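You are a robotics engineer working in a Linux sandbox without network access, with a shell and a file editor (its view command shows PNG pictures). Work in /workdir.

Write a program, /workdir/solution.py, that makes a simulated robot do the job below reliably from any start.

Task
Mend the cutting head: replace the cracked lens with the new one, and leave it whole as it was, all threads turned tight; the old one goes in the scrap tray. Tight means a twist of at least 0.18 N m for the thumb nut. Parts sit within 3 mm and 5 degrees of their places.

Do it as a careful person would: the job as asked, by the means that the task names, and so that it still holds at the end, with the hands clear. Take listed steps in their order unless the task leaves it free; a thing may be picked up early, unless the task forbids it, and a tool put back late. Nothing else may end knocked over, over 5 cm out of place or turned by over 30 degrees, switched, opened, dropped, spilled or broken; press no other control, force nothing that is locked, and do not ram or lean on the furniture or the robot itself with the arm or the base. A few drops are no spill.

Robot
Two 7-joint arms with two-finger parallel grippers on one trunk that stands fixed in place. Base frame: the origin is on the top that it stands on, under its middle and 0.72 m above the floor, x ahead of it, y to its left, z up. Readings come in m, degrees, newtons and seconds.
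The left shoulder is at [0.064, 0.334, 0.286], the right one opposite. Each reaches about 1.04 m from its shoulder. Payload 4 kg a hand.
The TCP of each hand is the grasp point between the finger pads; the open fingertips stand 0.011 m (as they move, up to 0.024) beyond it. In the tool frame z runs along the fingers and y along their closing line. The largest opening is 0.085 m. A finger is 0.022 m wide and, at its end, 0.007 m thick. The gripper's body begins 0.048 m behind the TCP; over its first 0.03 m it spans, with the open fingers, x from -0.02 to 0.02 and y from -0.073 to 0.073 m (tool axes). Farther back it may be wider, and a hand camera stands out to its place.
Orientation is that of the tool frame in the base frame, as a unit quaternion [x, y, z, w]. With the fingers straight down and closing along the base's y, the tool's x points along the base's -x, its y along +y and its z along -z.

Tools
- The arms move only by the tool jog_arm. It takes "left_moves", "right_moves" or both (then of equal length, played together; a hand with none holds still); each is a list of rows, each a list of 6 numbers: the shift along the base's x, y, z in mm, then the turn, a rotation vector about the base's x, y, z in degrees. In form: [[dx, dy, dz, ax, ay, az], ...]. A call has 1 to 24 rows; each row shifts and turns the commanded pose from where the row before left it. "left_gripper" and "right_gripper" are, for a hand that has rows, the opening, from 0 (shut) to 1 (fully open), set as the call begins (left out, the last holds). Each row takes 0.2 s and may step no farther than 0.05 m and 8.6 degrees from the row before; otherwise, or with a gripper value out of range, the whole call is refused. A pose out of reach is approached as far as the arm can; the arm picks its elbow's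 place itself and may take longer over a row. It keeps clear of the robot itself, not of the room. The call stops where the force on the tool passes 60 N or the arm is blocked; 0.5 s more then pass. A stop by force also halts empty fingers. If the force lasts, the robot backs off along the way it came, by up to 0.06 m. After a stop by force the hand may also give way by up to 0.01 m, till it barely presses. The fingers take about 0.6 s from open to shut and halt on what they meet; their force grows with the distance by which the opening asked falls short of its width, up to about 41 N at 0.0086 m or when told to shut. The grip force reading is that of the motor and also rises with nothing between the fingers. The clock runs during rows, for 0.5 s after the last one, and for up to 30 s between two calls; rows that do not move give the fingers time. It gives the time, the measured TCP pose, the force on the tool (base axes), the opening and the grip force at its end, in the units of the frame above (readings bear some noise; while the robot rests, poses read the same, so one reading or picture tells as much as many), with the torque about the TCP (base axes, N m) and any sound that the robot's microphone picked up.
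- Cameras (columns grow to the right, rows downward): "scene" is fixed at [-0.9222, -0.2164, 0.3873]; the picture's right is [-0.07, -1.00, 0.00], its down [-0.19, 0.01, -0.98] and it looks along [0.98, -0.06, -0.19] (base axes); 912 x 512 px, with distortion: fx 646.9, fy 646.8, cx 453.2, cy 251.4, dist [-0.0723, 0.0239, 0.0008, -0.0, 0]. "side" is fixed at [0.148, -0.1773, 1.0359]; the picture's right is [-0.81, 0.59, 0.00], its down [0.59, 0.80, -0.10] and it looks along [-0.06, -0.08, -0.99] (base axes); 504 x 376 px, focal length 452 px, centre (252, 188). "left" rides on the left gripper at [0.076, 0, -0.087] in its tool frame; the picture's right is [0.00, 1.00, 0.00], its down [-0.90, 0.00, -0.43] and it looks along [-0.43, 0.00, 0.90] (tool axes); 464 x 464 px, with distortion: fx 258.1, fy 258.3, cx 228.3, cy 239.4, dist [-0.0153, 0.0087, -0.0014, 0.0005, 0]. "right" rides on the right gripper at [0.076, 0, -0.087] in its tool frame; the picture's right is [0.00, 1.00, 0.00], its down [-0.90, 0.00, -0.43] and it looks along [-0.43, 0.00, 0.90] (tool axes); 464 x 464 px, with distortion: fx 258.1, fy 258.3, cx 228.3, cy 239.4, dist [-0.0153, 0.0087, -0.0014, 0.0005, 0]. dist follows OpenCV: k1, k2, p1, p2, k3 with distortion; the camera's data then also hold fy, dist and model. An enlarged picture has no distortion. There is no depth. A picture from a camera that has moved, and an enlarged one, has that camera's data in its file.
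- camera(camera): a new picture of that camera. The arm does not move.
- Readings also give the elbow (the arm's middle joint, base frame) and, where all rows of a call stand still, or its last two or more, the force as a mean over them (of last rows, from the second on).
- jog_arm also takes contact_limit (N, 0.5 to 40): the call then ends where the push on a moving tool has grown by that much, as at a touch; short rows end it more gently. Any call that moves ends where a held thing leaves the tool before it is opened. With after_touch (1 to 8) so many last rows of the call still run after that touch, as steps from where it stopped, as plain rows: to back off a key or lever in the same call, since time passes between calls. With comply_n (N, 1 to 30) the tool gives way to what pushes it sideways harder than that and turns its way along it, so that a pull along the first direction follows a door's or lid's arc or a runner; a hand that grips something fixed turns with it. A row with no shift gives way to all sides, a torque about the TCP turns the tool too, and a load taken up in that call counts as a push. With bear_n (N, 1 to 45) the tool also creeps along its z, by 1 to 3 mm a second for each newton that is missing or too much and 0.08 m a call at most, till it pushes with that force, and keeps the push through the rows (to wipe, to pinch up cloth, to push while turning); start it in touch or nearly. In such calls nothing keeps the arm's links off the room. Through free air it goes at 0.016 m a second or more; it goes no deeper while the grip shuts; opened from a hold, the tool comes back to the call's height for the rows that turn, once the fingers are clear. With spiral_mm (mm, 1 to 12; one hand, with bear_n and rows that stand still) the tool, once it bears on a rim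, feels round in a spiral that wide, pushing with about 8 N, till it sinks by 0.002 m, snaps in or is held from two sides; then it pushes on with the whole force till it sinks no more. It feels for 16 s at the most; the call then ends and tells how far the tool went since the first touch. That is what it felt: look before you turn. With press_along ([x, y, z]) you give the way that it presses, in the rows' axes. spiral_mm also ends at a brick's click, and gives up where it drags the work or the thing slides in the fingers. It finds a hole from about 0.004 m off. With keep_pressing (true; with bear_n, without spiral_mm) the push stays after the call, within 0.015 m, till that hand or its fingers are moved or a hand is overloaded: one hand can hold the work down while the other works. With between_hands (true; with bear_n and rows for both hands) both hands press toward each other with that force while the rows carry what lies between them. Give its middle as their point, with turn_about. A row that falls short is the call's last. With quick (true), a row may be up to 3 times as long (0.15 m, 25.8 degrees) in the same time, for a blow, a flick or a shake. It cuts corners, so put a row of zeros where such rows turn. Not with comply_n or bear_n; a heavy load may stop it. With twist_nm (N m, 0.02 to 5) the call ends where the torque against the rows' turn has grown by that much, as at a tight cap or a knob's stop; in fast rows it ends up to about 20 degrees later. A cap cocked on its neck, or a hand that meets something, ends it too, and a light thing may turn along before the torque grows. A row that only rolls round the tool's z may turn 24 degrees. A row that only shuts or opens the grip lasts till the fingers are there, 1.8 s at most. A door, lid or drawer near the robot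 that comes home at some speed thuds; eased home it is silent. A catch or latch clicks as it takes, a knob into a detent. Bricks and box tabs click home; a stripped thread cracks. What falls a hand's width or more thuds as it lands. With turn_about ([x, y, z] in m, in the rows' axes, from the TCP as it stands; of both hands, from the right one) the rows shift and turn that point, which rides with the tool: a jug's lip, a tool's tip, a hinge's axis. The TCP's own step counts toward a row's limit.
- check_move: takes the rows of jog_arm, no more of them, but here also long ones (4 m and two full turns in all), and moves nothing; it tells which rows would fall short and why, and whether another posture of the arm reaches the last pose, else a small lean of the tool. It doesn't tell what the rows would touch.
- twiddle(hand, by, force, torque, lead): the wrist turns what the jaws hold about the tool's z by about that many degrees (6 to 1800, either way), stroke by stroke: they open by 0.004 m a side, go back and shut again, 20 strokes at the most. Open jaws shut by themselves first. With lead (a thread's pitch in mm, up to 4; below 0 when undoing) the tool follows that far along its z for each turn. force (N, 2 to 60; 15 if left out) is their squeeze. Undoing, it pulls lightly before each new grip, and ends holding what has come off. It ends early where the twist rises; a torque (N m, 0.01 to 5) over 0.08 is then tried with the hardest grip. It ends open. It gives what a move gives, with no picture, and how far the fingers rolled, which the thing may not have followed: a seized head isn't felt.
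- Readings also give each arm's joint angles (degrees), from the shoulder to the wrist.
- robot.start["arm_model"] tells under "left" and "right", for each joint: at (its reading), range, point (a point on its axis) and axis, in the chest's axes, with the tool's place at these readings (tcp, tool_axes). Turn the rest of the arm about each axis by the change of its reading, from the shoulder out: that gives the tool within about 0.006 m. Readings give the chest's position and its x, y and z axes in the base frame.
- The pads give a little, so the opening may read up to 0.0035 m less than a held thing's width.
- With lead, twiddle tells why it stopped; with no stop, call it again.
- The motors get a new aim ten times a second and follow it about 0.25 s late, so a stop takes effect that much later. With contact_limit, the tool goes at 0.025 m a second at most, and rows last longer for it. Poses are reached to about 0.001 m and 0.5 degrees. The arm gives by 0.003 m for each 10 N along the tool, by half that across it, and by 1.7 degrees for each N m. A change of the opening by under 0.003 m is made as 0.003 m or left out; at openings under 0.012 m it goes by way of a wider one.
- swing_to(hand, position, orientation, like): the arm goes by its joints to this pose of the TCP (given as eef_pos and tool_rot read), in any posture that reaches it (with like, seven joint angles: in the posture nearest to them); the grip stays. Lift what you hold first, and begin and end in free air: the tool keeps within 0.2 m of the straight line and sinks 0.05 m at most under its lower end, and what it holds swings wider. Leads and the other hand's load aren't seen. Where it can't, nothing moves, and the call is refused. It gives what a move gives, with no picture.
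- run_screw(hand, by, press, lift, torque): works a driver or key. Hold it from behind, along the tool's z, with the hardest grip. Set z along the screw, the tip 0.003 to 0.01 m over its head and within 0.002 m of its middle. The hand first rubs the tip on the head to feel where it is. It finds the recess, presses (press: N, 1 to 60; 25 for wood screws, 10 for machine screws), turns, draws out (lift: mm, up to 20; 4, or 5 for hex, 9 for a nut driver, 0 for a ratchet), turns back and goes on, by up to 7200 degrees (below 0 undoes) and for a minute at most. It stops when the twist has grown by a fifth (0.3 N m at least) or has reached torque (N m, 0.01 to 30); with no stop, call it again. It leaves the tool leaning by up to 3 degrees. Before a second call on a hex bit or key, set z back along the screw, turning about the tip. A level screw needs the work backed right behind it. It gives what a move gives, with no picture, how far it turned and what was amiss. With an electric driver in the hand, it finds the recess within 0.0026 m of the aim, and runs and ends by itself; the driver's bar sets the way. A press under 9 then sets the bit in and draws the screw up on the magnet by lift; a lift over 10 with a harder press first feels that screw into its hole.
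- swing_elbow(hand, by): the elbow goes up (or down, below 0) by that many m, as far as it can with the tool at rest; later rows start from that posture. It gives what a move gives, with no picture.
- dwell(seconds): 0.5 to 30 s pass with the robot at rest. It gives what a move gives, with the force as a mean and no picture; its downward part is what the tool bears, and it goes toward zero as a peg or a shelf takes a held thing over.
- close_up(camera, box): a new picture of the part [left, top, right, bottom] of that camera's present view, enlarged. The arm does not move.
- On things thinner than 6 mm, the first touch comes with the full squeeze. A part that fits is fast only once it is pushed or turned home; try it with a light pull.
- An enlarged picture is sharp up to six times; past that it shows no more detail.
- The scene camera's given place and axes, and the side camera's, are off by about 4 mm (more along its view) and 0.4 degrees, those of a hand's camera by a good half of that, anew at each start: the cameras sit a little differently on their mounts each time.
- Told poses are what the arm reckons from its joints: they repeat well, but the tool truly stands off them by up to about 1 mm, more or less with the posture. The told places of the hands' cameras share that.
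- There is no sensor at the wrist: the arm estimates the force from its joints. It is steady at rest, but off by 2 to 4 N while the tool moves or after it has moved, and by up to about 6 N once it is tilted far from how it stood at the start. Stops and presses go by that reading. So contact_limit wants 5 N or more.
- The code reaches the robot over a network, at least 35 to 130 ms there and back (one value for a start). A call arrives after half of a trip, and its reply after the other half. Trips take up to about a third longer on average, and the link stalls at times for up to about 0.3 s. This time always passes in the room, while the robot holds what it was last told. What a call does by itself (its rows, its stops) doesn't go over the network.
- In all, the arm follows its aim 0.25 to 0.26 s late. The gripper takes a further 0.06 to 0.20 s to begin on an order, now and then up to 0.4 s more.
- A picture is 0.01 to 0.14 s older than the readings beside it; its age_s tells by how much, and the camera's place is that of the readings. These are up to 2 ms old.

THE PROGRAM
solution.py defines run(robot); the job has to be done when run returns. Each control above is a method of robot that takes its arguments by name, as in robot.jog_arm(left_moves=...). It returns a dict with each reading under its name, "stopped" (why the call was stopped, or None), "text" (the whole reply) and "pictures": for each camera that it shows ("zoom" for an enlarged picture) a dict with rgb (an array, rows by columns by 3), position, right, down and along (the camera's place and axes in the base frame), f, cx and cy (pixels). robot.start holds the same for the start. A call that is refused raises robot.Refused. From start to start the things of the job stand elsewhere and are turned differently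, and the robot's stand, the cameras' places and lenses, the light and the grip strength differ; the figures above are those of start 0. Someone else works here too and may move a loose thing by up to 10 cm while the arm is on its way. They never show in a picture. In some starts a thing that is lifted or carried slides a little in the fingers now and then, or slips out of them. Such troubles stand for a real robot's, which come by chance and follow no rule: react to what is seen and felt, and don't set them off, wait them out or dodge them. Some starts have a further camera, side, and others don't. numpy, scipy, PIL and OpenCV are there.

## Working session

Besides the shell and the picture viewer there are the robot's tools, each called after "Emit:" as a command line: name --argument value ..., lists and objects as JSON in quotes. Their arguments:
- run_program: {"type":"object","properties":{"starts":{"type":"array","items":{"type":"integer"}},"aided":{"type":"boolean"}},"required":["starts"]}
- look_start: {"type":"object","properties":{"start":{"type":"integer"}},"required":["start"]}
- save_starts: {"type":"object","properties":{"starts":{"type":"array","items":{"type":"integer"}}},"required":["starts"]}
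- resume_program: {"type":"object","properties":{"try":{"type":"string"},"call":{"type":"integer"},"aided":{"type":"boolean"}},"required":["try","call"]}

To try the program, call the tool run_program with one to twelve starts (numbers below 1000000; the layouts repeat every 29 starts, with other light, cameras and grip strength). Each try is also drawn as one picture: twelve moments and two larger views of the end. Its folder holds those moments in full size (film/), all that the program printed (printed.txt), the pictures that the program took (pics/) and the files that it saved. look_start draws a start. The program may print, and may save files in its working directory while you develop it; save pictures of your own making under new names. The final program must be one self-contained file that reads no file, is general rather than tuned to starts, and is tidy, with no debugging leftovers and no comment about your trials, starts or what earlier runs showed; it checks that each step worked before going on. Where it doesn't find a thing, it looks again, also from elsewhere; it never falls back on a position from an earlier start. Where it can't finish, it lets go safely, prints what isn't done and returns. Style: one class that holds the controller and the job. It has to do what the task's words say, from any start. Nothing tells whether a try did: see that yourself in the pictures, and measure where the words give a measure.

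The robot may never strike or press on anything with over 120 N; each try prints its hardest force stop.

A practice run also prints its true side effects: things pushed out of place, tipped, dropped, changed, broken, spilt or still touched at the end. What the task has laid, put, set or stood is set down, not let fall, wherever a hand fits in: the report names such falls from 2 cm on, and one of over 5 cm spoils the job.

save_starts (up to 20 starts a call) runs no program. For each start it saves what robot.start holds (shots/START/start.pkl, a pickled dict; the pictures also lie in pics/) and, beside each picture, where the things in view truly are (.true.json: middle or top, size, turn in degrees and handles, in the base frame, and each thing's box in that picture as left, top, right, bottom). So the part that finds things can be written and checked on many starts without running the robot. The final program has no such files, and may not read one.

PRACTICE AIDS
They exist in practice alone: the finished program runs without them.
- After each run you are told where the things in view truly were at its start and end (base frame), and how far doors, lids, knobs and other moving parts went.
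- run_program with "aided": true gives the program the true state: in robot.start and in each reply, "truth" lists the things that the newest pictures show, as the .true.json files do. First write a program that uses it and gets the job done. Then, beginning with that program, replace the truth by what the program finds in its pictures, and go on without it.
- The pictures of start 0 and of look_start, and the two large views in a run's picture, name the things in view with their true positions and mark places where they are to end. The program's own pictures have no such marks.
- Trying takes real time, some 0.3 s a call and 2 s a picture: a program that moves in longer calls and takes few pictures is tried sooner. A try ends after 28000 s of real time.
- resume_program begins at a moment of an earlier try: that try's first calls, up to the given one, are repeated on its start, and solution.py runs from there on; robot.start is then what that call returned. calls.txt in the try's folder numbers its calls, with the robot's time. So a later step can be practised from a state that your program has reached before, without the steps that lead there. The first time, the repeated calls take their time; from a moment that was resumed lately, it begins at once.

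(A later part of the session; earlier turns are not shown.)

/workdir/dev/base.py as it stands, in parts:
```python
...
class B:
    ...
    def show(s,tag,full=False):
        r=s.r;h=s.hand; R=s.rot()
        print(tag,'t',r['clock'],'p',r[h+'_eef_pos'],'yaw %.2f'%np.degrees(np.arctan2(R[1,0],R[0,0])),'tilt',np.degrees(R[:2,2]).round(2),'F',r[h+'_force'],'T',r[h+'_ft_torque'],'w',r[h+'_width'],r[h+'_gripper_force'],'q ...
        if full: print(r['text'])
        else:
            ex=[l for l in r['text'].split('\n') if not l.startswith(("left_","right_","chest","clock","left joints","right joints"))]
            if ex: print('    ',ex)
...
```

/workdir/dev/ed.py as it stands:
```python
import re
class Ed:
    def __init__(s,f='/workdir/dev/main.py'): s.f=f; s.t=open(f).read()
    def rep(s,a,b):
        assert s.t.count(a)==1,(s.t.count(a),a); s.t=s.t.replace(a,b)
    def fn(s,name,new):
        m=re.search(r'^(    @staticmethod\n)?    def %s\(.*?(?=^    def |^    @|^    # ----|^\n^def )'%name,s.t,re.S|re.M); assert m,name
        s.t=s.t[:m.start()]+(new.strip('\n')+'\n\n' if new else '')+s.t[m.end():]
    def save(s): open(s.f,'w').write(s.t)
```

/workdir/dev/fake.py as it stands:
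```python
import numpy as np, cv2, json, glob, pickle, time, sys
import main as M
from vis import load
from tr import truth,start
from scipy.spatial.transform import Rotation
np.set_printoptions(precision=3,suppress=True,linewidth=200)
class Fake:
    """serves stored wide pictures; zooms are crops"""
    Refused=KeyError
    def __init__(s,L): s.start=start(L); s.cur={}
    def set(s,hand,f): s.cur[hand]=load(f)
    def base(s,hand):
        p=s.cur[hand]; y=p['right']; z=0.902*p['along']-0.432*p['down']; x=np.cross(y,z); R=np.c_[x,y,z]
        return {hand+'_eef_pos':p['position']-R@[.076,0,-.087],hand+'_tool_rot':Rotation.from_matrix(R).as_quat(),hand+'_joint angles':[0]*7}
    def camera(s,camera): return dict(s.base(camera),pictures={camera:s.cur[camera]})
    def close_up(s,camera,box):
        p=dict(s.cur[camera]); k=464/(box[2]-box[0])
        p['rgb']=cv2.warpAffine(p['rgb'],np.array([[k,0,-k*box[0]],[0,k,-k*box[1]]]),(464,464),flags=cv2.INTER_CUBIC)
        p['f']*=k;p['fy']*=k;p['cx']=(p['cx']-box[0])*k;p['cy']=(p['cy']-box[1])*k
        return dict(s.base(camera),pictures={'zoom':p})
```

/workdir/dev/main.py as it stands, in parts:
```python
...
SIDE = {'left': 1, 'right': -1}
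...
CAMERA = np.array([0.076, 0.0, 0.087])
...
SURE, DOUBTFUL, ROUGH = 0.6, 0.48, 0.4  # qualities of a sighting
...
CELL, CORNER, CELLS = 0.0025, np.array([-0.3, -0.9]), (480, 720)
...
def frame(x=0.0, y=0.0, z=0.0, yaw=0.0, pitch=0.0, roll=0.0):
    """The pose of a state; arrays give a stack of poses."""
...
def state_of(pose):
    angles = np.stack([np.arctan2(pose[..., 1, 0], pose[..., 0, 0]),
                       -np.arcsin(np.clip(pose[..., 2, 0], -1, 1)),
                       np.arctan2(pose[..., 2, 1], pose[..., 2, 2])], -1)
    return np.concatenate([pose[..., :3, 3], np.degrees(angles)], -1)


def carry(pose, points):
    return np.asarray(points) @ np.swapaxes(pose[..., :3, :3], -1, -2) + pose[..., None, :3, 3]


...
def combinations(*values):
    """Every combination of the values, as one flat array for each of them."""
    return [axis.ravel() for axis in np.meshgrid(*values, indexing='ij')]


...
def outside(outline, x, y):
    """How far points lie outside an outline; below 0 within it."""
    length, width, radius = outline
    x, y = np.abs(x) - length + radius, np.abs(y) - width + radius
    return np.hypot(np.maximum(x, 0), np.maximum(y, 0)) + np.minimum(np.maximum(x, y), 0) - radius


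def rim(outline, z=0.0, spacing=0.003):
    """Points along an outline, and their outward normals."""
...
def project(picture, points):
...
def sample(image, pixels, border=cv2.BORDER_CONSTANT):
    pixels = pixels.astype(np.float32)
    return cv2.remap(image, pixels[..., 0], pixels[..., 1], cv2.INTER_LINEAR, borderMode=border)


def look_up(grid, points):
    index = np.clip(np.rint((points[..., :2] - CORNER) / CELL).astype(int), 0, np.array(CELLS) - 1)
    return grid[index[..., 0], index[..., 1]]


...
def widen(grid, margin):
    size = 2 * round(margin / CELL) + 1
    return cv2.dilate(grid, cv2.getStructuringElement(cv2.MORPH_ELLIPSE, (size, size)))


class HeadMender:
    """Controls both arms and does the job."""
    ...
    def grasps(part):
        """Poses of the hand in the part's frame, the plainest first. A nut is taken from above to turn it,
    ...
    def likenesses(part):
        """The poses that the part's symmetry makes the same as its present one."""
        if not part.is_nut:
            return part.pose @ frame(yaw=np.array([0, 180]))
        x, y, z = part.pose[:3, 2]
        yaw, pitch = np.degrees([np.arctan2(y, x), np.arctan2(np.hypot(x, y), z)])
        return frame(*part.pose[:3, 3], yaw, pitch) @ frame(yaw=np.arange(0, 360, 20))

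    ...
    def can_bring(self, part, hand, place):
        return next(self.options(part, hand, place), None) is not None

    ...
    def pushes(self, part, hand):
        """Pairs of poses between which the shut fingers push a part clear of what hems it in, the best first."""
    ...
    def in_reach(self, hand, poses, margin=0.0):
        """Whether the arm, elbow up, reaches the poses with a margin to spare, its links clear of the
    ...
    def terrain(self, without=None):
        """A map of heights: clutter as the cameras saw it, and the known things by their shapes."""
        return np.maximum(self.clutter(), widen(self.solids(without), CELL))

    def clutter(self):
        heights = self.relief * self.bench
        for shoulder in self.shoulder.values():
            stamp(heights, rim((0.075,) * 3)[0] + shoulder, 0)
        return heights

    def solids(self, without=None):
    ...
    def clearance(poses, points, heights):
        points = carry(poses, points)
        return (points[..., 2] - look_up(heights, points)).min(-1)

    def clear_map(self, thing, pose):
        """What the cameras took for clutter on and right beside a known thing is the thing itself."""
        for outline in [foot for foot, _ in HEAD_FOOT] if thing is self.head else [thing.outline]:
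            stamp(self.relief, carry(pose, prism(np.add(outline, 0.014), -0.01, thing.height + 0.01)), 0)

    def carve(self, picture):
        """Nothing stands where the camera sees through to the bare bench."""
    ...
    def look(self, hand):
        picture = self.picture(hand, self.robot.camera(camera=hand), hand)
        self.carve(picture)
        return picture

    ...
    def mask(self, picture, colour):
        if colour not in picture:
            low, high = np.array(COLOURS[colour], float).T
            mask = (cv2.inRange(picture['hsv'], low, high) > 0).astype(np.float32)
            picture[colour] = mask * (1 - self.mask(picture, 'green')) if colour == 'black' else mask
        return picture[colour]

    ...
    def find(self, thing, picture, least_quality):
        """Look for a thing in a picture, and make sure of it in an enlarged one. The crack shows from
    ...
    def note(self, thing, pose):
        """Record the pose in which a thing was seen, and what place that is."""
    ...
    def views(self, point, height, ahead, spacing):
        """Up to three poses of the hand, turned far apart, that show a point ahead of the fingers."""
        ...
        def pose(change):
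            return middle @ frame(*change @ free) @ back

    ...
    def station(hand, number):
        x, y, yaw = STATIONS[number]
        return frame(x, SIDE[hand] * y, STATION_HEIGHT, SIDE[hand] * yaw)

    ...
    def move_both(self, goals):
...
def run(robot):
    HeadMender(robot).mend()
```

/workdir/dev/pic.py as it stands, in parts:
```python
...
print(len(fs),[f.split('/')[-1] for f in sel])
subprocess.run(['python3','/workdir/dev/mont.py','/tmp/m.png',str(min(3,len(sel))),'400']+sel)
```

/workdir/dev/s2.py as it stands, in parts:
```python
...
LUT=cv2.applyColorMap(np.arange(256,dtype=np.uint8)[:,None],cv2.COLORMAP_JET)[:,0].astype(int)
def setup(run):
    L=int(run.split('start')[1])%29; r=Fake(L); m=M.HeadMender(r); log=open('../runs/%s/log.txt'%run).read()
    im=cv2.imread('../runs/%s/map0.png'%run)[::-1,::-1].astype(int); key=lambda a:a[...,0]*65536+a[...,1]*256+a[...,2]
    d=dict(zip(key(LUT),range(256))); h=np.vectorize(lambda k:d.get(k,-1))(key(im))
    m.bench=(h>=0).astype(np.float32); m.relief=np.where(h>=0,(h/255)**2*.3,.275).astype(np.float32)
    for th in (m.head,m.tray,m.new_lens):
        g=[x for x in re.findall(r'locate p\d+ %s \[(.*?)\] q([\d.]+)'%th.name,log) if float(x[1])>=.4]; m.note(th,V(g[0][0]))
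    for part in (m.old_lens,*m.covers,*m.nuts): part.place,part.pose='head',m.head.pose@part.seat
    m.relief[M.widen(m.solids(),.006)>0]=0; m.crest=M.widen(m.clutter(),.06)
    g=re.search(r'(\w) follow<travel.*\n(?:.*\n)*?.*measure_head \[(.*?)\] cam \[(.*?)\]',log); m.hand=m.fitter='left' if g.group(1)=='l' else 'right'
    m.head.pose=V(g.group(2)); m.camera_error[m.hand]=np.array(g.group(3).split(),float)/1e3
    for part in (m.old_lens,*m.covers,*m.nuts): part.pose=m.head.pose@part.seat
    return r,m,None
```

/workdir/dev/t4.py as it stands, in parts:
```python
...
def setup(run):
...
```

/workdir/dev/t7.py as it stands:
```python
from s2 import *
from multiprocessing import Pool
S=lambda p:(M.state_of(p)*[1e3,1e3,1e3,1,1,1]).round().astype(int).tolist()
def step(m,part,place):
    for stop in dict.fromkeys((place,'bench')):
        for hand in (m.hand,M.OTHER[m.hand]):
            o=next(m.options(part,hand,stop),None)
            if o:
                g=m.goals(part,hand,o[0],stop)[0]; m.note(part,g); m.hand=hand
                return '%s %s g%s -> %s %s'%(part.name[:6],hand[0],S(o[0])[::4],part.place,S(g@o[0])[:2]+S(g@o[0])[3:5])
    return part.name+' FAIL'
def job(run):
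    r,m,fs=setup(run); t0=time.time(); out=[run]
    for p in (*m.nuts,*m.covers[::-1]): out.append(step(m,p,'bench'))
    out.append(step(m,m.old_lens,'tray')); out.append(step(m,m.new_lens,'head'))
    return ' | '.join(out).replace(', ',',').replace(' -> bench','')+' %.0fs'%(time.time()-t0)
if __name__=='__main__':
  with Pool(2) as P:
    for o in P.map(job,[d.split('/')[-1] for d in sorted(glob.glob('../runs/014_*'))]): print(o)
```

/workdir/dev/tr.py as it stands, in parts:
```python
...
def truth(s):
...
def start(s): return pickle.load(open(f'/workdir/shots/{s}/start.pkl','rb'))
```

```bash
cd /workdir/dev; cat > t13.py <<'EOF'
from t7 import *
r,m,_=setup('033_start1003')
for p in (*m.nuts,m.covers[2]): print(step(m,p,'bench'))
m.old_lens.place='tray'; m.old_lens.pose=m.tray.pose; m.new_lens.place='head'; m.new_lens.pose=m.head.pose@m.new_lens.seat
w=m.covers[1]
def view(name,extra=[]):
    h=m.terrain(); im=cv2.applyColorMap((np.sqrt(np.clip(h/0.3,0,1))*255).astype(np.uint8),cv2.COLORMAP_JET)
    im=im[120:300,200:380]; im=cv2.resize(im,None,fx=3,fy=3,interpolation=cv2.INTER_NEAREST); return im[::-1,::-1]
ims=[]; poses=[]
for f in ('436','466'):
    r.set('left','../runs/032_start1003/pics/%s_left.png'%f); w.place=None
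    print(m.find(w,m.look('left'),.4),S(w.pose)); poses.append(w.pose)
    ims.append(view(f))
    print([m.can_bring(w,h,'bench') for h in M.SIDE])
    if f=='436': m.note(m.nuts[1],M.frame(.276,-.262))
    m.clear_map(w,w.pose); print([m.can_bring(w,h,'bench') for h in M.SIDE])
    T=m.terrain(without=w)
    for g in m.grasps(w)[:56]:
        P=m.likenesses(w)@g; c=m.clearance(P,m.hand_points,T)
        for k in (0,1):
            pts=M.carry(P[k],m.hand_points); d=pts[:,2]-M.look_up(T,pts); j=d.argmin()
            if c[k]>-.02: print(S(g),k,'clear %.0f'%(c[k]*1e3),'at',(m.hand_points[j]*1e3).round(),(pts[j]*1e3).round(),[bool(m.in_reach(h,P[k],.006)) for h in M.SIDE])
    for h in M.SIDE: print(h,[(S(a),S(b)[:2]) for a,b in m.pushes(w,h)])
cv2.imwrite('/tmp/m.png',np.hstack(ims))
EOF
python3 t13.py
```

```text
first  l g[0, 0] -> bench [300, -312, -75, 0]
second l g[0, 0] -> bench [88, -150, -75, 0]
nozzle l g[0, 0] -> bench [150, 37, -105, 0]
True [156, -158, 0, 140, 0, 0]
[False, False]
[False, False]
left [([102, -117, 30, -150, 25, 0], [141, -156]), ([90, -125, 30, 180, 25, 0], [138, -153])]
right []
True [188, -187, 0, 142, 0, 0]
[False, False]
[False, False]
left []
right []
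```

View /tmp/m.png

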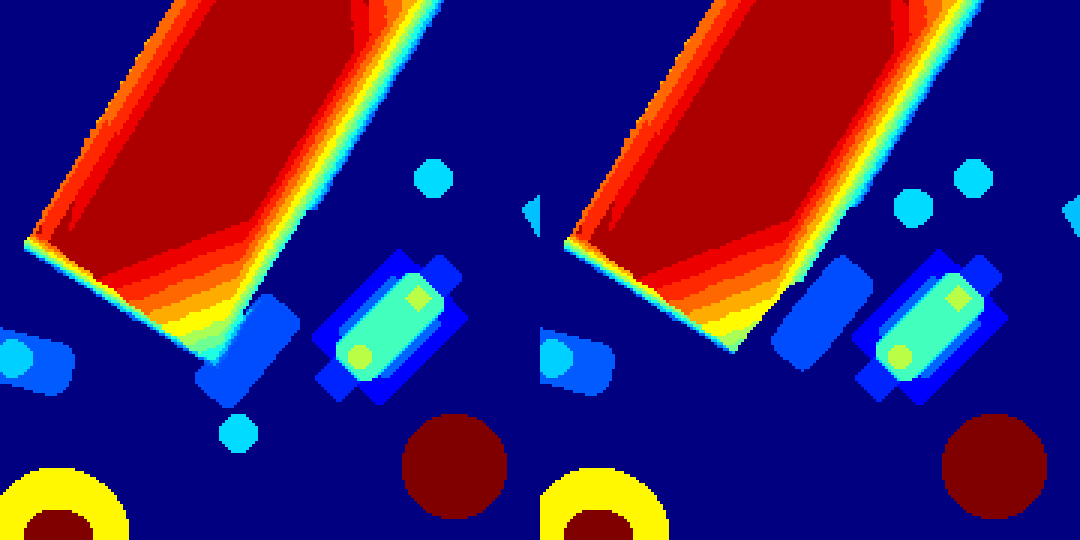

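```bash
cd /workdir/dev; cat tr.py; python3 - <<'EOF'
from tr import *
for L in (17,0,3,4):
    t=truth(L)
    print([x for x in (t if isinstance(t,list) else t.values()) if 'leaf' in str(x)][:1])
EOF
grep -n "def clutter" -A12 main.py; time python3 mc.py
```

```text
import pickle,json,glob,numpy as np
def truth(s):
    T={}
    for f in sorted(glob.glob(f'/workdir/shots/{s}/pics/*.true.json')):
        cam=f.split('_')[-1].split('.')[0]
        for t in json.load(open(f))['things']:
            key=(t['name'],tuple(t.get('centre',t.get('top'))))
            e=T.setdefault(key,dict(t,cams={}))
            if 'box' in t: e['cams'][cam]=t['box']
    return list(T.values())
def start(s): return pickle.load(open(f'/workdir/shots/{s}/start.pkl','rb'))
[{'name': 'leaflet', 'centre': [0.37, -0.158, 0.133], 'size': [0.42, 0.193, 0.265], 'yaw': -32.0, 'tilt': 0, 'foot_top_z': [0.0, 0.265], 'box': [43, -3, 289, 339], 'cams': {'left': [43, -3, 289, 339], 'right': [398, 138, 469, 264], 'scene': [239, 197, 480, 521], 'side': [282, 93, 504, 299]}}]
[{'name': 'leaflet', 'centre': [0.275, 0.002, 0.133], 'size': [0.42, 0.193, 0.265], 'yaw': -38.0, 'tilt': 0, 'foot_top_z': [0.0, 0.265], 'box': [128, -2, 368, 234], 'cams': {'left': [128, -2, 368, 234], 'scene': [162, 182, 400, 375], 'side': [133, 288, 374, 376]}}]
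[{'name': 'leaflet', 'centre': [0.447, -0.071, 0.133], 'size': [0.42, 0.193, 0.265], 'yaw': -48.0, 'tilt': 0, 'foot_top_z': [0.0, 0.265], 'box': [107, -1, 471, 349], 'cams': {'left': [107, -1, 471, 349], 'right': [398, 180, 469, 298], 'scene': [106, 159, 425, 418], 'side': [0, 46, 118, 319]}}]
[]
813:    def clutter(self):
814-        heights = self.relief * self.bench
815-        for shoulder in self.shoulder.values():
816-            stamp(heights, rim((0.075,) * 3)[0] + shoulder, 0)
817-        return heights
818-
819-    def solids(self, without=None):
820-        heights = np.zeros(CELLS, np.float32)
821-        for outline, top in ((TRAY, self.tray.height), (TRAY_INSIDE, TRAY_FLOOR)) if self.tray.place else ():
822-            stamp(heights, carry(self.tray.pose, rim(outline)[0]), top)
823-        tops = [rim((0.04,) * 3, POST)[0] + shoulder for shoulder in self.shoulder.values()]
824-        tops += [rim((0.055,) * 3, 0.12)[0], rim((0.06, 0.025, 0.02), POST)[0] - (0.04, 0, 0)]
825-        with_head = self.head.place and without is not self.head
nut 240 blocked 16 hard 4
flat 387 blocked 15 hard 4
edge 93 blocked 9 hard 1
start137 first  90.0 [110, -274, 13, 99] 2; start140 second 0.0 [231, -72, 0, 50] 2; start140 second 74.5 [286, -144, 6, 133] 2; start142 second 74.5 [116, -342, 6, 56] 2; start143 spacer 0 [444, -241, 0, -30] 3; start145 nozzle 126.4 [97, -141, 23, 110] 6; start145 new le 0 [69, -264, 0, 16] 2; start147 window 0 [241, -251, 0, -50] 3; start149 window 0 [130, 279, 0, 36] 2; 
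real	0m54.862s
user	1m47.468s
sys	0m0.970s
```

```bash
cd /workdir/dev; cat > e_.py <<'EOF'
from ed import Ed
e=Ed()
e.rep('''        if part.misses > 1:
            for other in self.neighbours(part):''','''        if part.misses == 1:
            self.look_past_clutter(part)
        else:
            for other in self.neighbours(part):''')
e.rep('''    def neighbours(self, part):''','''    def look_past_clutter(self, part):
        """Look at a part over the top of the clutter beside it. That shows the room that a sloping side leaves."""
        spot = part.pose[:3, 3] * (1, 1, 0)
        beside = (np.linalg.norm(self.ground - spot, axis=-1) < 0.12) & (self.clutter() > 0.04)
        if not beside.any():
            return
        way = self.ground[beside].mean(0) - spot
        for distance in (0.29, 0.34, 0.4):
            for view in self.views(spot + distance * way / np.linalg.norm(way), 0.345, CAMERA[0], 0.03):
                if self.travel(view):
                    self.look(self.hand)

    def neighbours(self, part):''')
e.save()
EOF
python3 e_.py
cat > syn.py <<'EOF'
from t7 import *
def synth(m,run):
    """synthetic views for carving"""
    L=int(run.split('start')[1])%29; lf=[t for t in truth(L) if t['name']=='leaflet']
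    st={}
    def travel(goal,then=None): st['p']=goal; return True
    def look(hand):
        P=st['p']; R=P[:3,:3]; pic=dict(m.robot.start['pictures'][hand])
        pic.update(position=M.carry(P,[M.CAMERA])[0],right=R@[0,-1,0],down=R@[-.902,0,.432],along=R@[-.432,0,-.902])
        u,v=np.meshgrid(np.arange(464),np.arange(464)); ray=((u-pic['cx'])/pic['f'])[...,None]*pic['right']+((v-pic['cy'])/pic['f'])[...,None]*pic['down']+pic['along']
        at=lambda z:pic['position']+ray*((z-pic['position'][2])/ray[...,2])[...,None]
        g=(M.look_up(m.bench,at(0))>0)&(M.look_up(rel0,at(0))==0); so=m.solids()
        for z in np.r_[0:.1:.008,.1:.4:.02]: g&=M.look_up(so,at(z))<=z
        g=g.astype(np.float32)
        for t in lf:
            F=M.frame(*t['centre'][:2],0,t['yaw']); cv2.fillConvexPoly(g,cv2.convexHull(M.project(pic,M.carry(F,[(x,-.0965+.193*k,.265*k) for x in np.linspace(-.21,.21,9) for k in np.linspace(0,1,9)])).astype(np.int32)),0)
        g[255:,110:350]=0; g[380:]=0
        pic['green']=g; m.carve(pic); st['n']=st.get('n',0)+1
    rel0=m.relief.copy(); m.travel=travel; m.look=look; return st
EOF
sed -i 's/^from t7 import \*/from syn import */; s/^w=m.covers\[1\]/w=m.covers[1]; st=synth(m,"033_start1003"); rel=m.relief.copy()/; s/m.find(w,m.look(.left.),.4)/m.find(w,M.HeadMender.look(m,"left"),.4)/; s/^    ims.append(view(f))//; s/^    m.clear_map(w,w.pose); print/    m.clear_map(w,w.pose); m.look_past_clutter(w); print(st["n"]); ims.append(view(f)); print/; s/; w.place=None$/; w.place=None; m.relief=rel.copy()/' t13.py; python3 t13.py
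```

```text
first  l g[0, 0] -> bench [300, -312, -75, 0]
second l g[0, 0] -> bench [88, -150, -75, 0]
nozzle l g[0, 0] -> bench [150, 37, -105, 0]
True [156, -158, 0, 140, 0, 0]
[False, False]
9
[False, False]
left [([102, -117, 30, -150, 25, 0], [141, -156]), ([100, -125, 28, -150, 0, 0], [148, -153]), ([90, -125, 30, 180, 25, 0], [138, -153])]
right []
True [188, -187, 0, 142, 0, 0]
[False, False]
18
[False, False]
left []
right []
```

View /tmp/m.png

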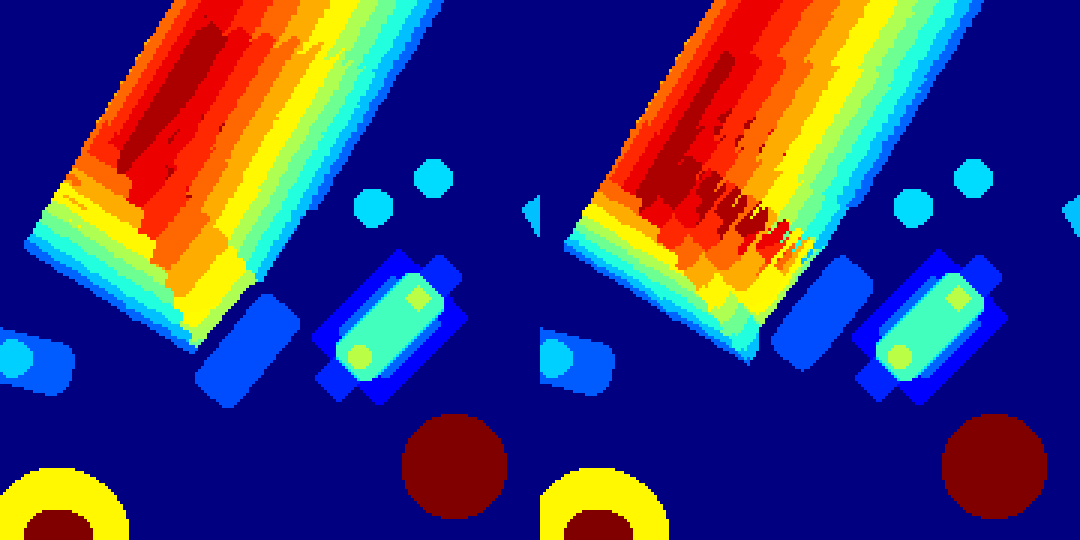

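```bash
cd /workdir/dev; cp main_032.py main.py; cat > t14.py <<'EOF'
from t7 import *
from scipy.ndimage import distance_transform_edt as edt
def true_h(m,L):
    lf=[t for t in truth(L) if t['name']=='leaflet']
    if not lf: return None
    t=lf[0]; q=M.carry(np.linalg.inv(M.frame(*t['centre'][:2],0,t['yaw'])),m.ground)
    return np.where((abs(q[...,0])<.21)&(abs(q[...,1])<.0965),(q[...,1]+.0965)/.193*.265,0)
def depth(h,H):
    return [int(1e3*(edt(h<z-.005)*M.CELL)[H>z].max()) for z in (.05,.15,.25)]
def dec(f):
    im=cv2.imread(f)[::-1,::-1].astype(int); key=lambda a:a[...,0]*65536+a[...,1]*256+a[...,2]
    k=key(LUT); o=np.argsort(k); i=np.clip(np.searchsorted(k[o],key(im)),0,255); return np.where(k[o][i]==key(im),(o[i]/255)**2*.3,0)
col=lambda h:cv2.applyColorMap((np.sqrt(np.clip(h/0.3,0,1))*255).astype(np.uint8),cv2.COLORMAP_JET)[100:400,150:480][::-1,::-1]
if __name__=='__main__':
    r,m,_=setup('033_start1003'); H=true_h(m,17); ims=[col(H),col(m.terrain())]
    print(depth(m.terrain(),H))
    for f in sorted(glob.glob('../runs/032_start1003/pics/[345]*_left.png')):
        r.set('left',f); p=m.look('left'); print(f[-12:],p['position'],depth(m.terrain(),H))
    ims.append(col(m.terrain())); cv2.imwrite('/tmp/m.png',np.hstack(ims))
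    for d in sorted(glob.glob('../runs/0[23][1279]_*')):
        H=true_h(m,int(d.split('start')[1])%29)
        try:
            if H is not None: print(d[8:],depth(dec(d+'/map0.png'),H),depth(dec(d+'/map1.png'),H),end=' | ')
        except TypeError: pass
EOF
python3 t14.py
```

```text
[5, 12, 32]
354_left.png [ 0.203 -0.282  0.222] [5, 12, 32]
436_left.png [ 0.19  -0.16   0.284] [5, 12, 32]
466_left.png [ 0.19  -0.159  0.283] [5, 12, 32]
470_left.png [ 0.181 -0.187  0.284] [5, 12, 32]
474_left.png [ 0.168 -0.218  0.284] [5, 12, 32]
478_left.png [ 0.123 -0.225  0.284] [5, 12, 32]
483_left.png [ 0.181 -0.186  0.414] [5, 12, 32]
487_left.png [ 0.208 -0.179  0.414] [5, 12, 32]
491_left.png [ 0.204 -0.185  0.413] [5, 12, 32]
495_left.png [0.414 0.23  0.484] [5, 12, 32]
498_left.png [0.31  0.137 0.484] [5, 12, 32]
502_left.png [0.406 0.507 0.484] [5, 12, 32]
505_left.png [0.594 0.209 0.483] [12, 50, 63]
509_left.png [0.161 0.723 0.484] [12, 50, 63]
513_left.png [0.413 0.231 0.484] [12, 50, 63]
517_left.png [0.309 0.136 0.484] [12, 50, 63]
520_left.png [0.405 0.508 0.483] [12, 50, 63]
523_left.png [0.592 0.207 0.485] [14, 50, 64]
527_left.png [0.162 0.722 0.485] [14, 50, 64]
022_start137 [39, 77, 77] [39, 77, 77] | 022_start138 [19, 32, 40] [19, 32, 40] | 022_start139 [10, 51, 51] [10, 51, 51] | 022_start140 [21, 44, 44] [21, 44, 44] | 022_start141 [5, 13, 27] [5, 13, 27] | 022_start142 [27, 87, 87] [27, 87, 87] | 022_start143 [93, 93, 93] [93, 93, 93] | 022_start145 [32, 95, 95] [32, 95, 95] | 022_start147 [20, 75, 74] [20, 75, 74] | 027_start151 [72, 72, 72] [72, 72, 72] | 027_start152 [36, 57, 45] [36, 57, 45] | 027_start153 [20, 69, 69] [20, 69, 69] | 027_start155 [27, 80, 80] [27, 80, 80] | 027_start156 [25, 37, 36] [25, 37, 36] | 027_start157 [16, 31, 31] [16, 31, 31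] | 027_start158 [10, 23, 27] [10, 23, 27] | 027_start159 [26, 38, 38] [26, 38, 38] | 027_start160 [23, 60, 60] [23, 60, 60] | 027_start161 [15, 15, 23] [15, 15, 23] | 027_start162 [5, 7, 30] [5, 7, 30] | 029_start156 [23, 32, 35] [23, 32, 35] | 029_start163 [34, 67, 67] [34, 67, 67] | 029_start164 [34, 65, 65] [34, 65, 65] | 029_start166 [38, 77, 77] [38, 77, 77] | 029_start167 [16, 34, 40] [16, 34, 40] | 029_start168 [13, 53, 53] [13, 53, 53] | 029_start169 [19, 39, 39] [19, 39, 39] | 029_start170 [5, 10, 25] [5, 10, 25] | 029_start171 [30, 80, 80] [30, 80, 80] | 029_start172 [87, 87, 87] [87, 87, 87] | 031_start174 [32, 86, 86] [32, 86, 86] | 031_start176 [20, 76, 75] [20, 76, 75] | 031_start177 [12, 14, 30] [12, 14, 30] | 031_start180 [71, 71, 71] [71, 71, 71] | 031_start181 [25, 52, 47] [25, 52, 47] | 031_start182 [20, 66, 66] [20, 66, 66] | 031_start184 [36, 77, 77] [36, 77, 77] | 031_start185 [23, 30, 35] [23, 30, 35] | [ WARN:0@2.331] global loadsave.cpp:275 findDecoder imread_('../runs/021_start128/map0.png'): can't open/read file: check file path/integrity
[ WARN:0@4.756] global loadsave.cpp:275 findDecoder imread_('../runs/032_start1001/map0.png'): can't open/read file: check file path/integrity
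[ WARN:0@4.761] global loadsave.cpp:275 findDecoder imread_('../runs/032_start1002/map0.png'): can't open/read file: check file path/integrity
[ WARN:0@4.766] global loadsave.cpp:275 findDecoder imread_('../runs/032_start1003/map0.png'): can't open/read file: check file path/integrity
[ WARN:0@4.771] global loadsave.cpp:275 findDecoder imread_('../runs/032_start1004/map0.png'): can't open/read file: check file path/integrity
[ WARN:0@4.776] global loadsave.cpp:275 findDecoder imread_('../runs/032_start1005/map0.png'): can't open/read file: check file path/integrity
[ WARN:0@4.781] global loadsave.cpp:275 findDecoder imread_('../runs/032_start1007/map0.png'): can't open/read file: check file path/integrity
[ WARN:0@4.786] global loadsave.cpp:275 findDecoder imread_('../runs/032_start1008/map0.png'): can't open/read file: check file path/integrity
[ WARN:0@4.791] global loadsave.cpp:275 findDecoder imread_('../runs/032_start1009/map0.png'): can't open/read file: check file path/integrity
[ WARN:0@4.796] global loadsave.cpp:275 findDecoder imread_('../runs/032_start1010/map0.png'): can't open/read file: check file path/integrity
[ WARN:0@4.801] global loadsave.cpp:275 findDecoder imread_('../runs/032_start1011/map0.png'): can't open/read file: check file path/integrity
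[ WARN:0@4.806] global loadsave.cpp:275 findDecoder imread_('../runs/032_start1012/map0.png'): can't open/read file: check file path/integrity
```

View /tmp/m.png

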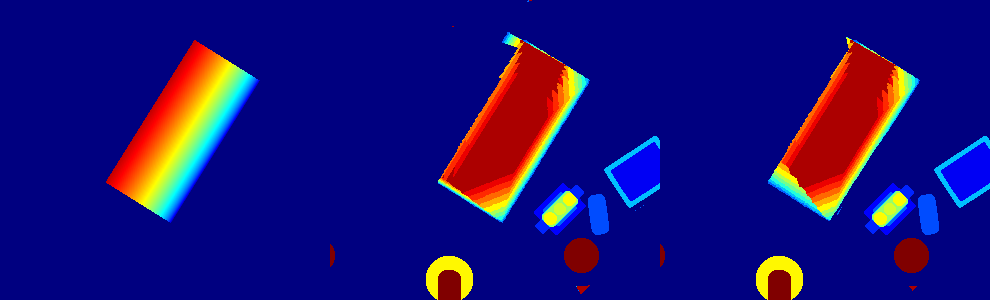

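```bash
cd /workdir/dev; cat > t15.py <<'EOF'
from t14 import *
r,m,_=setup('033_start1003'); ims=[]
col=lambda h:np.ascontiguousarray(cv2.applyColorMap((np.sqrt(np.clip(h/0.3,0,1))*255).astype(np.uint8),cv2.COLORMAP_JET))
for d in sys.argv[1:]:
    L=int(d.split('start')[1])%29; H=true_h(m,L); im=col(dec('../runs/'+d+'/map1.png'))
    if H is not None: cv2.drawContours(im,cv2.findContours((H>0).astype(np.uint8),0,1)[0],-1,(255,255,255),2)
    im=cv2.resize(im[::-1,::-1],None,fx=.6,fy=.6); cv2.putText(im,'L%d'%L,(5,20),0,.6,(255,255,255)); ims.append(im)
cv2.imwrite('/tmp/m.png',np.vstack([np.hstack(ims[i:i+3]) for i in range(0,len(ims),3)]))
EOF
python3 t15.py 022_start143 022_start145 022_start142 029_start171 027_start151 031_start178 031_start179 031_start183 031_start175; python3 - <<'EOF'
from tr import *
for L in range(29): print(L,[(t['centre'],t['size'],t['yaw']) for t in truth(L) if t['name']=='leaflet'], sorted({(t['name'],t['foot_top_z'][1]) for t in truth(L) if t.get('foot_top_z',[0,0])[1]>.121 and t['name']!='leaflet'}))
EOF
ls ../runs/*/pics -d | wc -l; ls -d ../runs/*/pics | cut -d/ -f3 | tr '\n' ' '
```

```text
0 [([0.275, 0.002, 0.133], [0.42, 0.193, 0.265], -38.0)] []
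1 [] []
2 [([0.348, -0.026, 0.133], [0.42, 0.193, 0.265], -28.0)] []
3 [([0.447, -0.071, 0.133], [0.42, 0.193, 0.265], -48.0)] []
4 [] []
5 [] []
6 [([0.455, -0.17, 0.133], [0.42, 0.193, 0.265], -41.0)] []
7 [([0.398, 0.015, 0.133], [0.42, 0.193, 0.265], -44.0)] []
8 [([0.172, 0.025, 0.133], [0.42, 0.193, 0.265], 87.0)] []
9 [] []
10 [([0.334, -0.039, 0.133], [0.42, 0.193, 0.265], -46.0)] []
11 [([0.385, -0.026, 0.133], [0.42, 0.193, 0.265], -39.0)] []
12 [([0.434, -0.159, 0.133], [0.42, 0.193, 0.265], -58.0)] []
13 [([0.422, -0.183, 0.133], [0.42, 0.193, 0.265], -60.0)] []
14 [([0.408, -0.027, 0.133], [0.42, 0.193, 0.265], -46.0)] []
15 [([0.385, -0.045, 0.133], [0.42, 0.193, 0.265], -52.0)] []
16 [([0.479, -0.104, 0.133], [0.42, 0.193, 0.265], -45.0)] []
17 [([0.37, -0.158, 0.133], [0.42, 0.193, 0.265], -32.0)] []
18 [([0.359, -0.055, 0.133], [0.42, 0.193, 0.265], -56.0)] []
19 [([0.304, -0.004, 0.133], [0.42, 0.193, 0.265], -61.0)] []
20 [] []
21 [([0.335, 0.039, 0.133], [0.42, 0.193, 0.265], -61.0)] []
22 [([0.47, -0.122, 0.133], [0.42, 0.193, 0.265], -60.0)] []
23 [([0.412, -0.114, 0.133], [0.42, 0.193, 0.265], -66.0)] []
24 [([0.388, -0.096, 0.133], [0.42, 0.193, 0.265], -49.0)] []
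25 [([0.429, -0.042, 0.133], [0.42, 0.193, 0.265], -31.0)] []
26 [([0.3, 0.003, 0.133], [0.42, 0.193, 0.265], -38.0)] []
27 [([0.491, -0.108, 0.133], [0.42, 0.193, 0.265], -28.0)] []
28 [] []
39
028_start8 029_start156 029_start163 029_start164 029_start165 029_start166 029_start167 029_start168 029_start169 029_start170 029_start171 029_start172 029_start173 030_start168 031_start174 031_start175 031_start176 031_start177 031_start178 031_start179 031_start180 031_start181 031_start182 031_start183 031_start184 031_start185 032_start1001 032_start1002 032_start1003 032_start1004 032_start1005 032_start1006 032_start1007 032_start1008 032_start1009 032_start1010 032_start1011 032_start1012 033_start1003 
```

View /tmp/m.png

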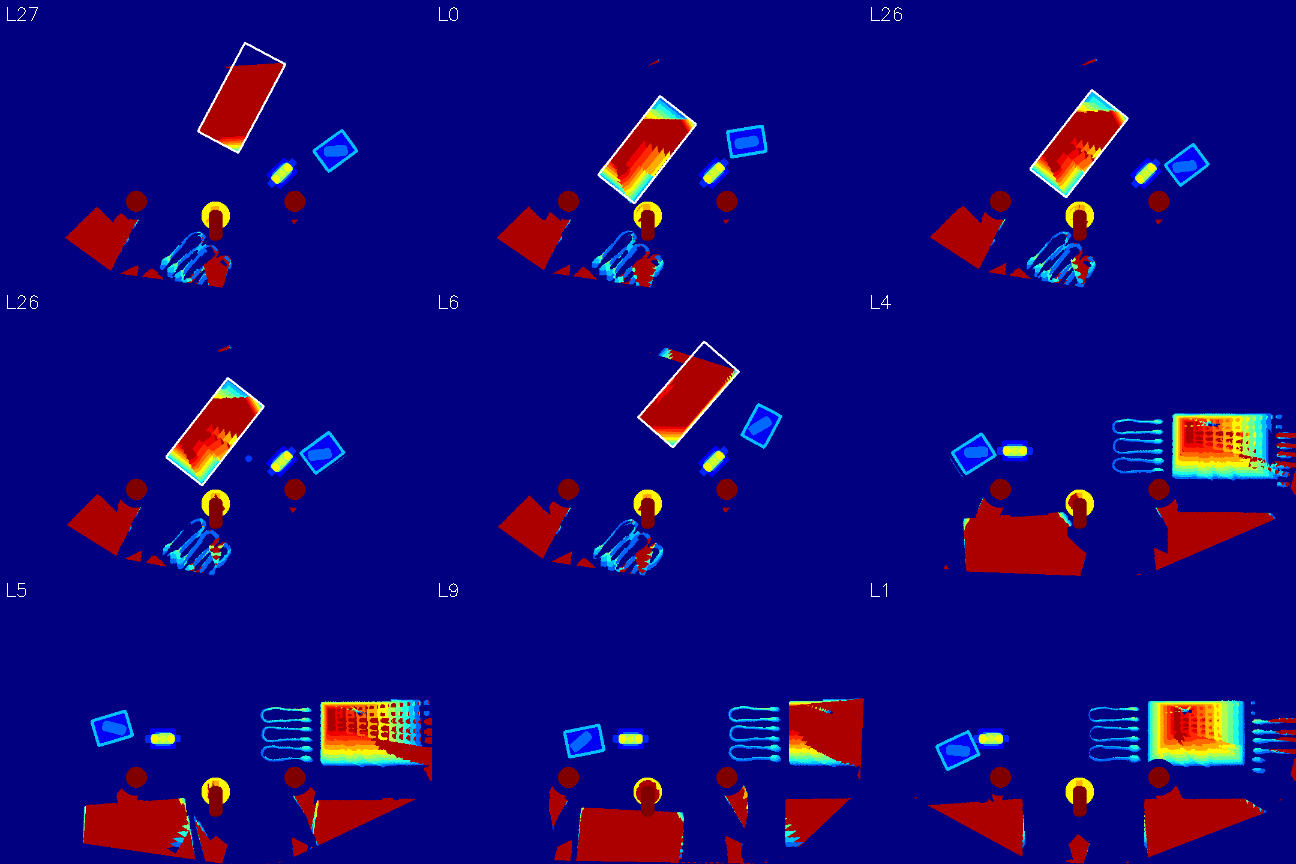

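```bash
cd /workdir/dev; cat > e_.py <<'EOF'
from ed import Ed
e=Ed()
e.rep("TRAY_FLOOR = 0.004\n","TRAY_FLOOR = 0.004\nLEAFLET, LEAFLET_SLOPE = (0.21, 0.0965, 0.002), 1.373\n")
e.rep("""        self.crest = np.zeros(CELLS, np.float32)
""","""        self.crest = np.zeros(CELLS, np.float32)
        self.leaflet = np.zeros(CELLS, bool)
""")
e.rep("""        wanted = (self.head, self.new_lens, self.tray)
""","""        wanted, pictures = (self.head, self.new_lens, self.tray), []
""")
e.rep("""                picture = self.look(hand)
                for thing in wanted:
                    if thing.place is None:
                        self.find(thing, picture, ROUGH)
        self.move_both({hand: state_of(self.station(hand, 0)) for hand in SIDE})
""","""                pictures.append(self.look(hand))
                for thing in wanted:
                    if thing.place is None:
                        self.find(thing, pictures[-1], ROUGH)
        self.move_both({hand: state_of(self.station(hand, 0)) for hand in SIDE})
        self.map_leaflet(pictures)
""")
e.rep("heights = self.relief * self.bench\n","heights = self.relief * np.maximum(self.bench, self.leaflet)\n")
e.rep("free = (sample(green, pixels) > 0.9) & steep\n","free = (sample(green, pixels) > 0.9) & steep & ~self.leaflet\n")
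e.rep("""    # ---------------------------------------------------------------- seeing
""",'''    def map_leaflet(self, pictures):
        """The leaflet leans back, so the cameras see under its top and not along its face. Where the map
        shows its outline and the pictures agree, enter its real shape."""
        def slope(y):
            return LEAFLET_SLOPE * (y + LEAFLET[1])

        def bench_shown(pose):
            x, y = np.meshgrid(*(np.linspace(-0.95 * half, 0.95 * half, 20) for half in LEAFLET[:2]))
            face = carry(pose, np.stack([x, y, slope(y)], -1))
            return np.mean([sample(self.mask(picture, 'green'), project(picture, face)) for picture in pictures])

        covered = cv2.GaussianBlur((self.relief > 0).astype(np.float32), (0, 0), 1)
        spots = self.ground[::6, ::6][(self.bench * distance_transform_edt(covered > 0.5) * CELL > 0.07)[::6, ::6]]
        if not len(spots):
            return
        poses = frame(*spots.T, np.arange(0, 180, 4)[:, None]).reshape(-1, 4, 4)
        for step in (0.016, 0.008, 0.004, 0.002):
            within, without = (look_up(covered, carry(poses, rim(np.add(LEAFLET, (gap, gap, 0)), spacing=0.02)[0]))
                               for gap in (-step, step))
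            match = (3 * within - without).mean(1) - 2
            pose = poses[match.argmax()]
            shifts = step * np.linspace(-1, 1, 9)
            poses = pose @ frame(*combinations(shifts, shifts, 0, 250 * shifts))
        pose = min(pose @ frame(yaw=np.array([0, 180])), key=bench_shown)
        self.dbg = match.max(), bench_shown(pose), bench_shown(pose @ frame(yaw=180)), pose
        if match.max() > 0.2 and bench_shown(pose) < 0.01:
            x, y, _ = np.moveaxis(carry(np.linalg.inv(pose), self.ground), -1, 0)
            self.leaflet = outside(LEAFLET, x, y) < 0.012
            heights = widen(slope(y) * (outside(LEAFLET, x, y) < 0), 0.0075)
            self.relief[self.leaflet] = heights[self.leaflet]
            self.crest = widen(self.clutter(), 0.06)

    # ---------------------------------------------------------------- seeing
''')
e.save()
EOF
python3 e_.py; cat > t16.py <<'EOF'
from t14 import *
def job(d):
    L=int(d.split('start')[1])%29; r=Fake(L); m=M.HeadMender(r); P=[]
    for f in sorted(glob.glob(d+'/pics/0[01]*[tt].png'))[2:8]:
        h=f.split('_')[-1][:-4]; r.set(h,f); P.append(m.look(h))
    t=time.time(); m.dbg=None; m.map_leaflet(P); lf=[t for t in truth(L) if t['name']=='leaflet']
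    if not m.dbg: return '%d none'%L
    e=S(np.linalg.inv(M.frame(*lf[0]['centre'][:2],0,lf[0]['yaw']))@m.dbg[3]) if lf else ['abs']+S(m.dbg[3])
    return '%2d %s %s %s %.1fs'%(L,np.round(m.dbg[:3],3),e[:4],m.leaflet.any(),time.time()-t)
with Pool(2) as P: print('\n'.join(sorted(P.map(job,[d[:-5] for d in glob.glob('../runs/0[23][129]_*/pics')]))))
EOF
python3 t16.py
```

```text
multiprocessing.pool.RemoteTraceback: 
"""
Traceback (most recent call last):
  File "/workdir/dev/t16.py", line 6, in job
    t=time.time(); m.dbg=None; m.map_leaflet(P); lf=[t for t in truth(L) if t['name']=='leaflet']
                               ~~~~~~~~~~~~~^^^
  File "/workdir/dev/main.py", line 886, in map_leaflet
    match = (3 * within - without).mean(1) - 2
             ~~~~~~~~~~~^~~~~~~~~
ValueError: operands could not be broadcast together with shapes (8415,62) (8415,74) 
"""

The above exception was the direct cause of the following exception:

Traceback (most recent call last):
  File "/workdir/dev/t16.py", line 10, in <module>
    with Pool(2) as P: print('\n'.join(sorted(P.map(job,[d[:-5] for d in glob.glob('../runs/0[23][129]_*/pics')]))))
                                              ~~~~~^^^^^^^^^^^^^^^^^^^^^^^^^^^^^^^^^^^^^^^^^^^^^^^^^^^^^^^^^^^^^^
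ValueError: operands could not be broadcast together with shapes (8415,62) (8415,74) 
```

```bash
cd /workdir/dev; sed -i 's/match = (3 \* within - without).mean(1) - 2/match = 3 * within.mean(1) - without.mean(1) - 2/' main.py; python3 t16.py
```

```text
 0 [0.302 0.017 0.057] [-2, 2, 0, 0] False 0.1s
 1 [-0.287  0.073  0.118] ['abs', 206, -475, 0] False 0.1s
 2 [0.009 0.018 0.052] [1, -1, 0, 0] False 0.0s
 3 [0.028 0.006 0.019] [1, 4, 0, 0] False 0.1s
 4 [-0.072  0.033  0.087] ['abs', 202, -598, 0] False 0.2s
 5 [-0.004  0.019  0.066] ['abs', 209, -648, 0] False 0.1s
 6 [0.236 0.002 0.032] [0, 4, 0, 0] True 0.1s
 7 [0.007 0.019 0.058] [1, 3, 0, 1] False 0.1s
 8 [0.242 0.003 0.006] [2, 0, 0, 0] True 0.1s
 9 [0.181 0.    0.   ] ['abs', -174, 70, 0] False 0.1s
10 [0.02  0.011 0.052] [1, 3, 0, 0] False 0.0s
11 [-0.22   0.011  0.038] [2, 4, 0, -1] False 0.0s
11 [0.143 0.012 0.041] [-1, 3, 0, 0] False 0.0s
15 [-0.191  0.005  0.051] [4, 1, 0, 0] False 0.1s
16 [-0.22   0.003  0.015] [1, 4, 0, 1] False 0.0s
17 [0.08  0.023 0.063] [1, -1, 0, 1] False 0.0s
18 [-0.067  0.008  0.065] [1, -1, 0, 0] False 0.0s
18 [0.242 0.008 0.063] [-1, -1, 0, 0] True 0.1s
19 [-0.115  0.023  0.084] [-2, 0, 0, 0] False 0.1s
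19 [0.295 0.024 0.082] [0, 1, 0, 0] False 0.1s
20 [-0.24   0.059  0.113] ['abs', 210, -525, 0] False 0.1s
20 [-0.28   0.054  0.104] ['abs', 202, -545, 0] False 0.1s
21 [0.134 0.018 0.079] [-1, 0, 0, 0] False 0.1s
21 [0.195 0.021 0.081] [1, 2, 0, 0] False 0.0s
22 [0.102 0.002 0.014] [1, 3, 0, 0] False 0.1s
22 [0.122 0.003 0.016] [2, 2, 0, 0] False 0.1s
23 [0.028 0.005 0.051] [3, 1, 0, 0] False 0.0s
23 [0.136 0.005 0.042] [1, 3, 0, 0] False 0.0s
24 [-0.238  0.002  0.047] [0, 4, 0, 1] False 0.0s
24 [0.223 0.    0.055] [1, 2, 0, 0] True 0.1s
25 [-0.14   0.004  0.024] [2, 1, 0, 0] False 0.0s
25 [0.081 0.007 0.032] [1, 4, 0, 0] False 0.0s
26 [-0.204  0.025  0.053] [2, 3, 0, -1] False 0.0s
26 [0.175 0.024 0.049] [-2, 3, 0, 0] False 0.0s
27 [0.148 0.    0.014] [6, 5, 0, 0] False 0.1s
28 [0.136 0.    0.006] ['abs', -125, 357, 0] False 0.2s
```

```bash
cd /workdir/dev; cat > e_.py <<'EOF'
from ed import Ed
e=Ed()
e.fn('map_leaflet','''
    def map_leaflet(self, pictures):
        """The leaflet leans back, so the cameras see under its top and not along its face. Where the map
        shows its outline, enter its real shape, leaning the way that the pictures show."""
        def slope(y):
            return LEAFLET_SLOPE * (y + LEAFLET[1])

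        def match(poses, gap):
            within, without = (look_up(covered, carry(poses, rim(np.add(LEAFLET, (way, way, 0)), spacing=0.02)[0]))
                               for way in (-gap, gap))
            return 3 * within.mean(-1) - without.mean(-1) - 2

        def bench_shown(pose):
            x, y = np.meshgrid(*(np.linspace(-0.95 * half, 0.95 * half, 20) for half in LEAFLET[:2]))
            face = carry(pose, np.stack([x, y, slope(y)], -1))
            return np.mean([sample(self.mask(picture, 'green'), project(picture, face)) for picture in pictures])

        covered = cv2.GaussianBlur((self.relief > 0).astype(np.float32), (0, 0), 1)
        spots = self.ground[::6, ::6][(self.bench * distance_transform_edt(covered > 0.5) * CELL > 0.07)[::6, ::6]]
        if not len(spots):
            return
        poses = frame(*spots.T, np.arange(0, 180, 4)[:, None]).reshape(-1, 4, 4)
        for step in (0.016, 0.008, 0.004):
            pose = poses[match(poses, step).argmax()]
            shifts = step * np.linspace(-1, 1, 9)
            poses = pose @ frame(*combinations(shifts, shifts, 0, 250 * shifts))
        pose = min(pose @ frame(yaw=np.array([0, 180])), key=bench_shown)
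        self.dbg = match(pose, 0.014), bench_shown(pose), bench_shown(pose @ frame(yaw=180)), pose
        if match(pose, 0.014) > 0.5:
            x, y, _ = np.moveaxis(carry(np.linalg.inv(pose), self.ground), -1, 0)
            self.leaflet = outside(LEAFLET, x, y) < 0.012
            heights = widen(slope(y) * (outside(LEAFLET, x, y) < 0), 0.0075)
            self.relief[self.leaflet] = heights[self.leaflet]
            self.crest = widen(self.clutter(), 0.06)
''')
e.save()
EOF
python3 e_.py; python3 t16.py | cut -c1-48 | paste - - ; python3 - <<'EOF'
from fake import *
ims=[]
for d in ('029_start171','032_start1005'):
    r=Fake(0); m=M.HeadMender(r)
    for f in sorted(glob.glob('../runs/'+d+'/pics/0[01]*[tt].png'))[2:5]:
        h=f.split('_')[-1][:-4]; r.set(h,f); p=m.look(h); im=(p['rgb'][...,::-1]*255).clip(0,255).astype(np.uint8); im[m.mask(p,'green')>0]=(255,0,255); ims.append(cv2.resize(im,(350,350)))
cv2.imwrite('/tmp/m.png',np.vstack([np.hstack(ims[:3]),np.hstack(ims[3:])]))
EOF
```

```text
 0 [1.    0.018 0.056] [-1, 2, 0, -1] True 0.1s	 1 [0.08  0.077 0.116] ['abs', 204, -476, 0] Fal
 2 [1.    0.018 0.052] [1, -1, 0, -1] True 0.1s	 3 [0.921 0.005 0.018] [3, 4, 0, 0] True 0.1s
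 4 [0.218 0.033 0.087] ['abs', 202, -599, 0] Fal	 5 [0.609 0.02  0.066] ['abs', 206, -647, 0] Tru
 6 [0.859 0.001 0.033] [-1, 2, 0, 0] True 0.1s	 7 [0.999 0.02  0.056] [0, 2, 0, 0] True 0.1s
 8 [0.887 0.003 0.007] [3, -1, 0, 0] True 0.1s	 9 [0.646 0.    0.   ] ['abs', -173, 67, 0] True
10 [1.    0.011 0.052] [1, 2, 0, 0] True 0.1s	11 [1.    0.011 0.038] [2, 4, 0, -1] True 0.1s
11 [1.    0.012 0.043] [0, 2, 0, 0] True 0.1s	15 [1.    0.005 0.053] [3, 0, 0, 0] True 0.1s
16 [0.837 0.002 0.015] [3, 2, 0, 1] True 0.1s	17 [0.986 0.022 0.061] [2, -1, 0, 0] True 0.1s
18 [1.    0.009 0.06 ] [-1, 0, 0, 0] True 0.1s	18 [1.    0.009 0.063] [1, 0, 0, 0] True 0.1s
19 [1.    0.023 0.081] [1, 1, 0, 0] True 0.1s	19 [1.    0.023 0.084] [-1, -1, 0, 0] True 0.1s
20 [0.023 0.059 0.112] ['abs', 207, -526, 0] Fal	20 [0.175 0.061 0.104] ['abs', 199, -544, 0] Fal
21 [1.    0.017 0.078] [-2, 1, 0, 0] True 0.1s	21 [1.    0.021 0.082] [2, 3, 0, 0] True 0.1s
22 [0.932 0.002 0.013] [0, 3, 0, 0] True 0.1s	22 [0.932 0.002 0.014] [2, 3, 0, 0] True 0.1s
23 [1.    0.005 0.041] [3, 3, 0, 0] True 0.1s	23 [1.    0.005 0.051] [3, 1, 0, 0] True 0.1s
24 [0.996 0.001 0.05 ] [1, 2, 0, 0] True 0.1s	24 [1.    0.    0.055] [1, 2, 0, 0] True 0.1s
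25 [0.899 0.007 0.032] [1, 3, 0, 0] True 0.1s	25 [0.904 0.004 0.024] [2, 1, 0, 0] True 0.1s
26 [1.    0.023 0.049] [-2, 2, 0, 0] True 0.1s	26 [1.    0.025 0.053] [2, 2, 0, 0] True 0.1s
27 [0.779 0.    0.015] [4, 5, 0, 0] True 0.1s	28 [0.505 0.    0.006] ['abs', -124, 354, 0] Tru
```

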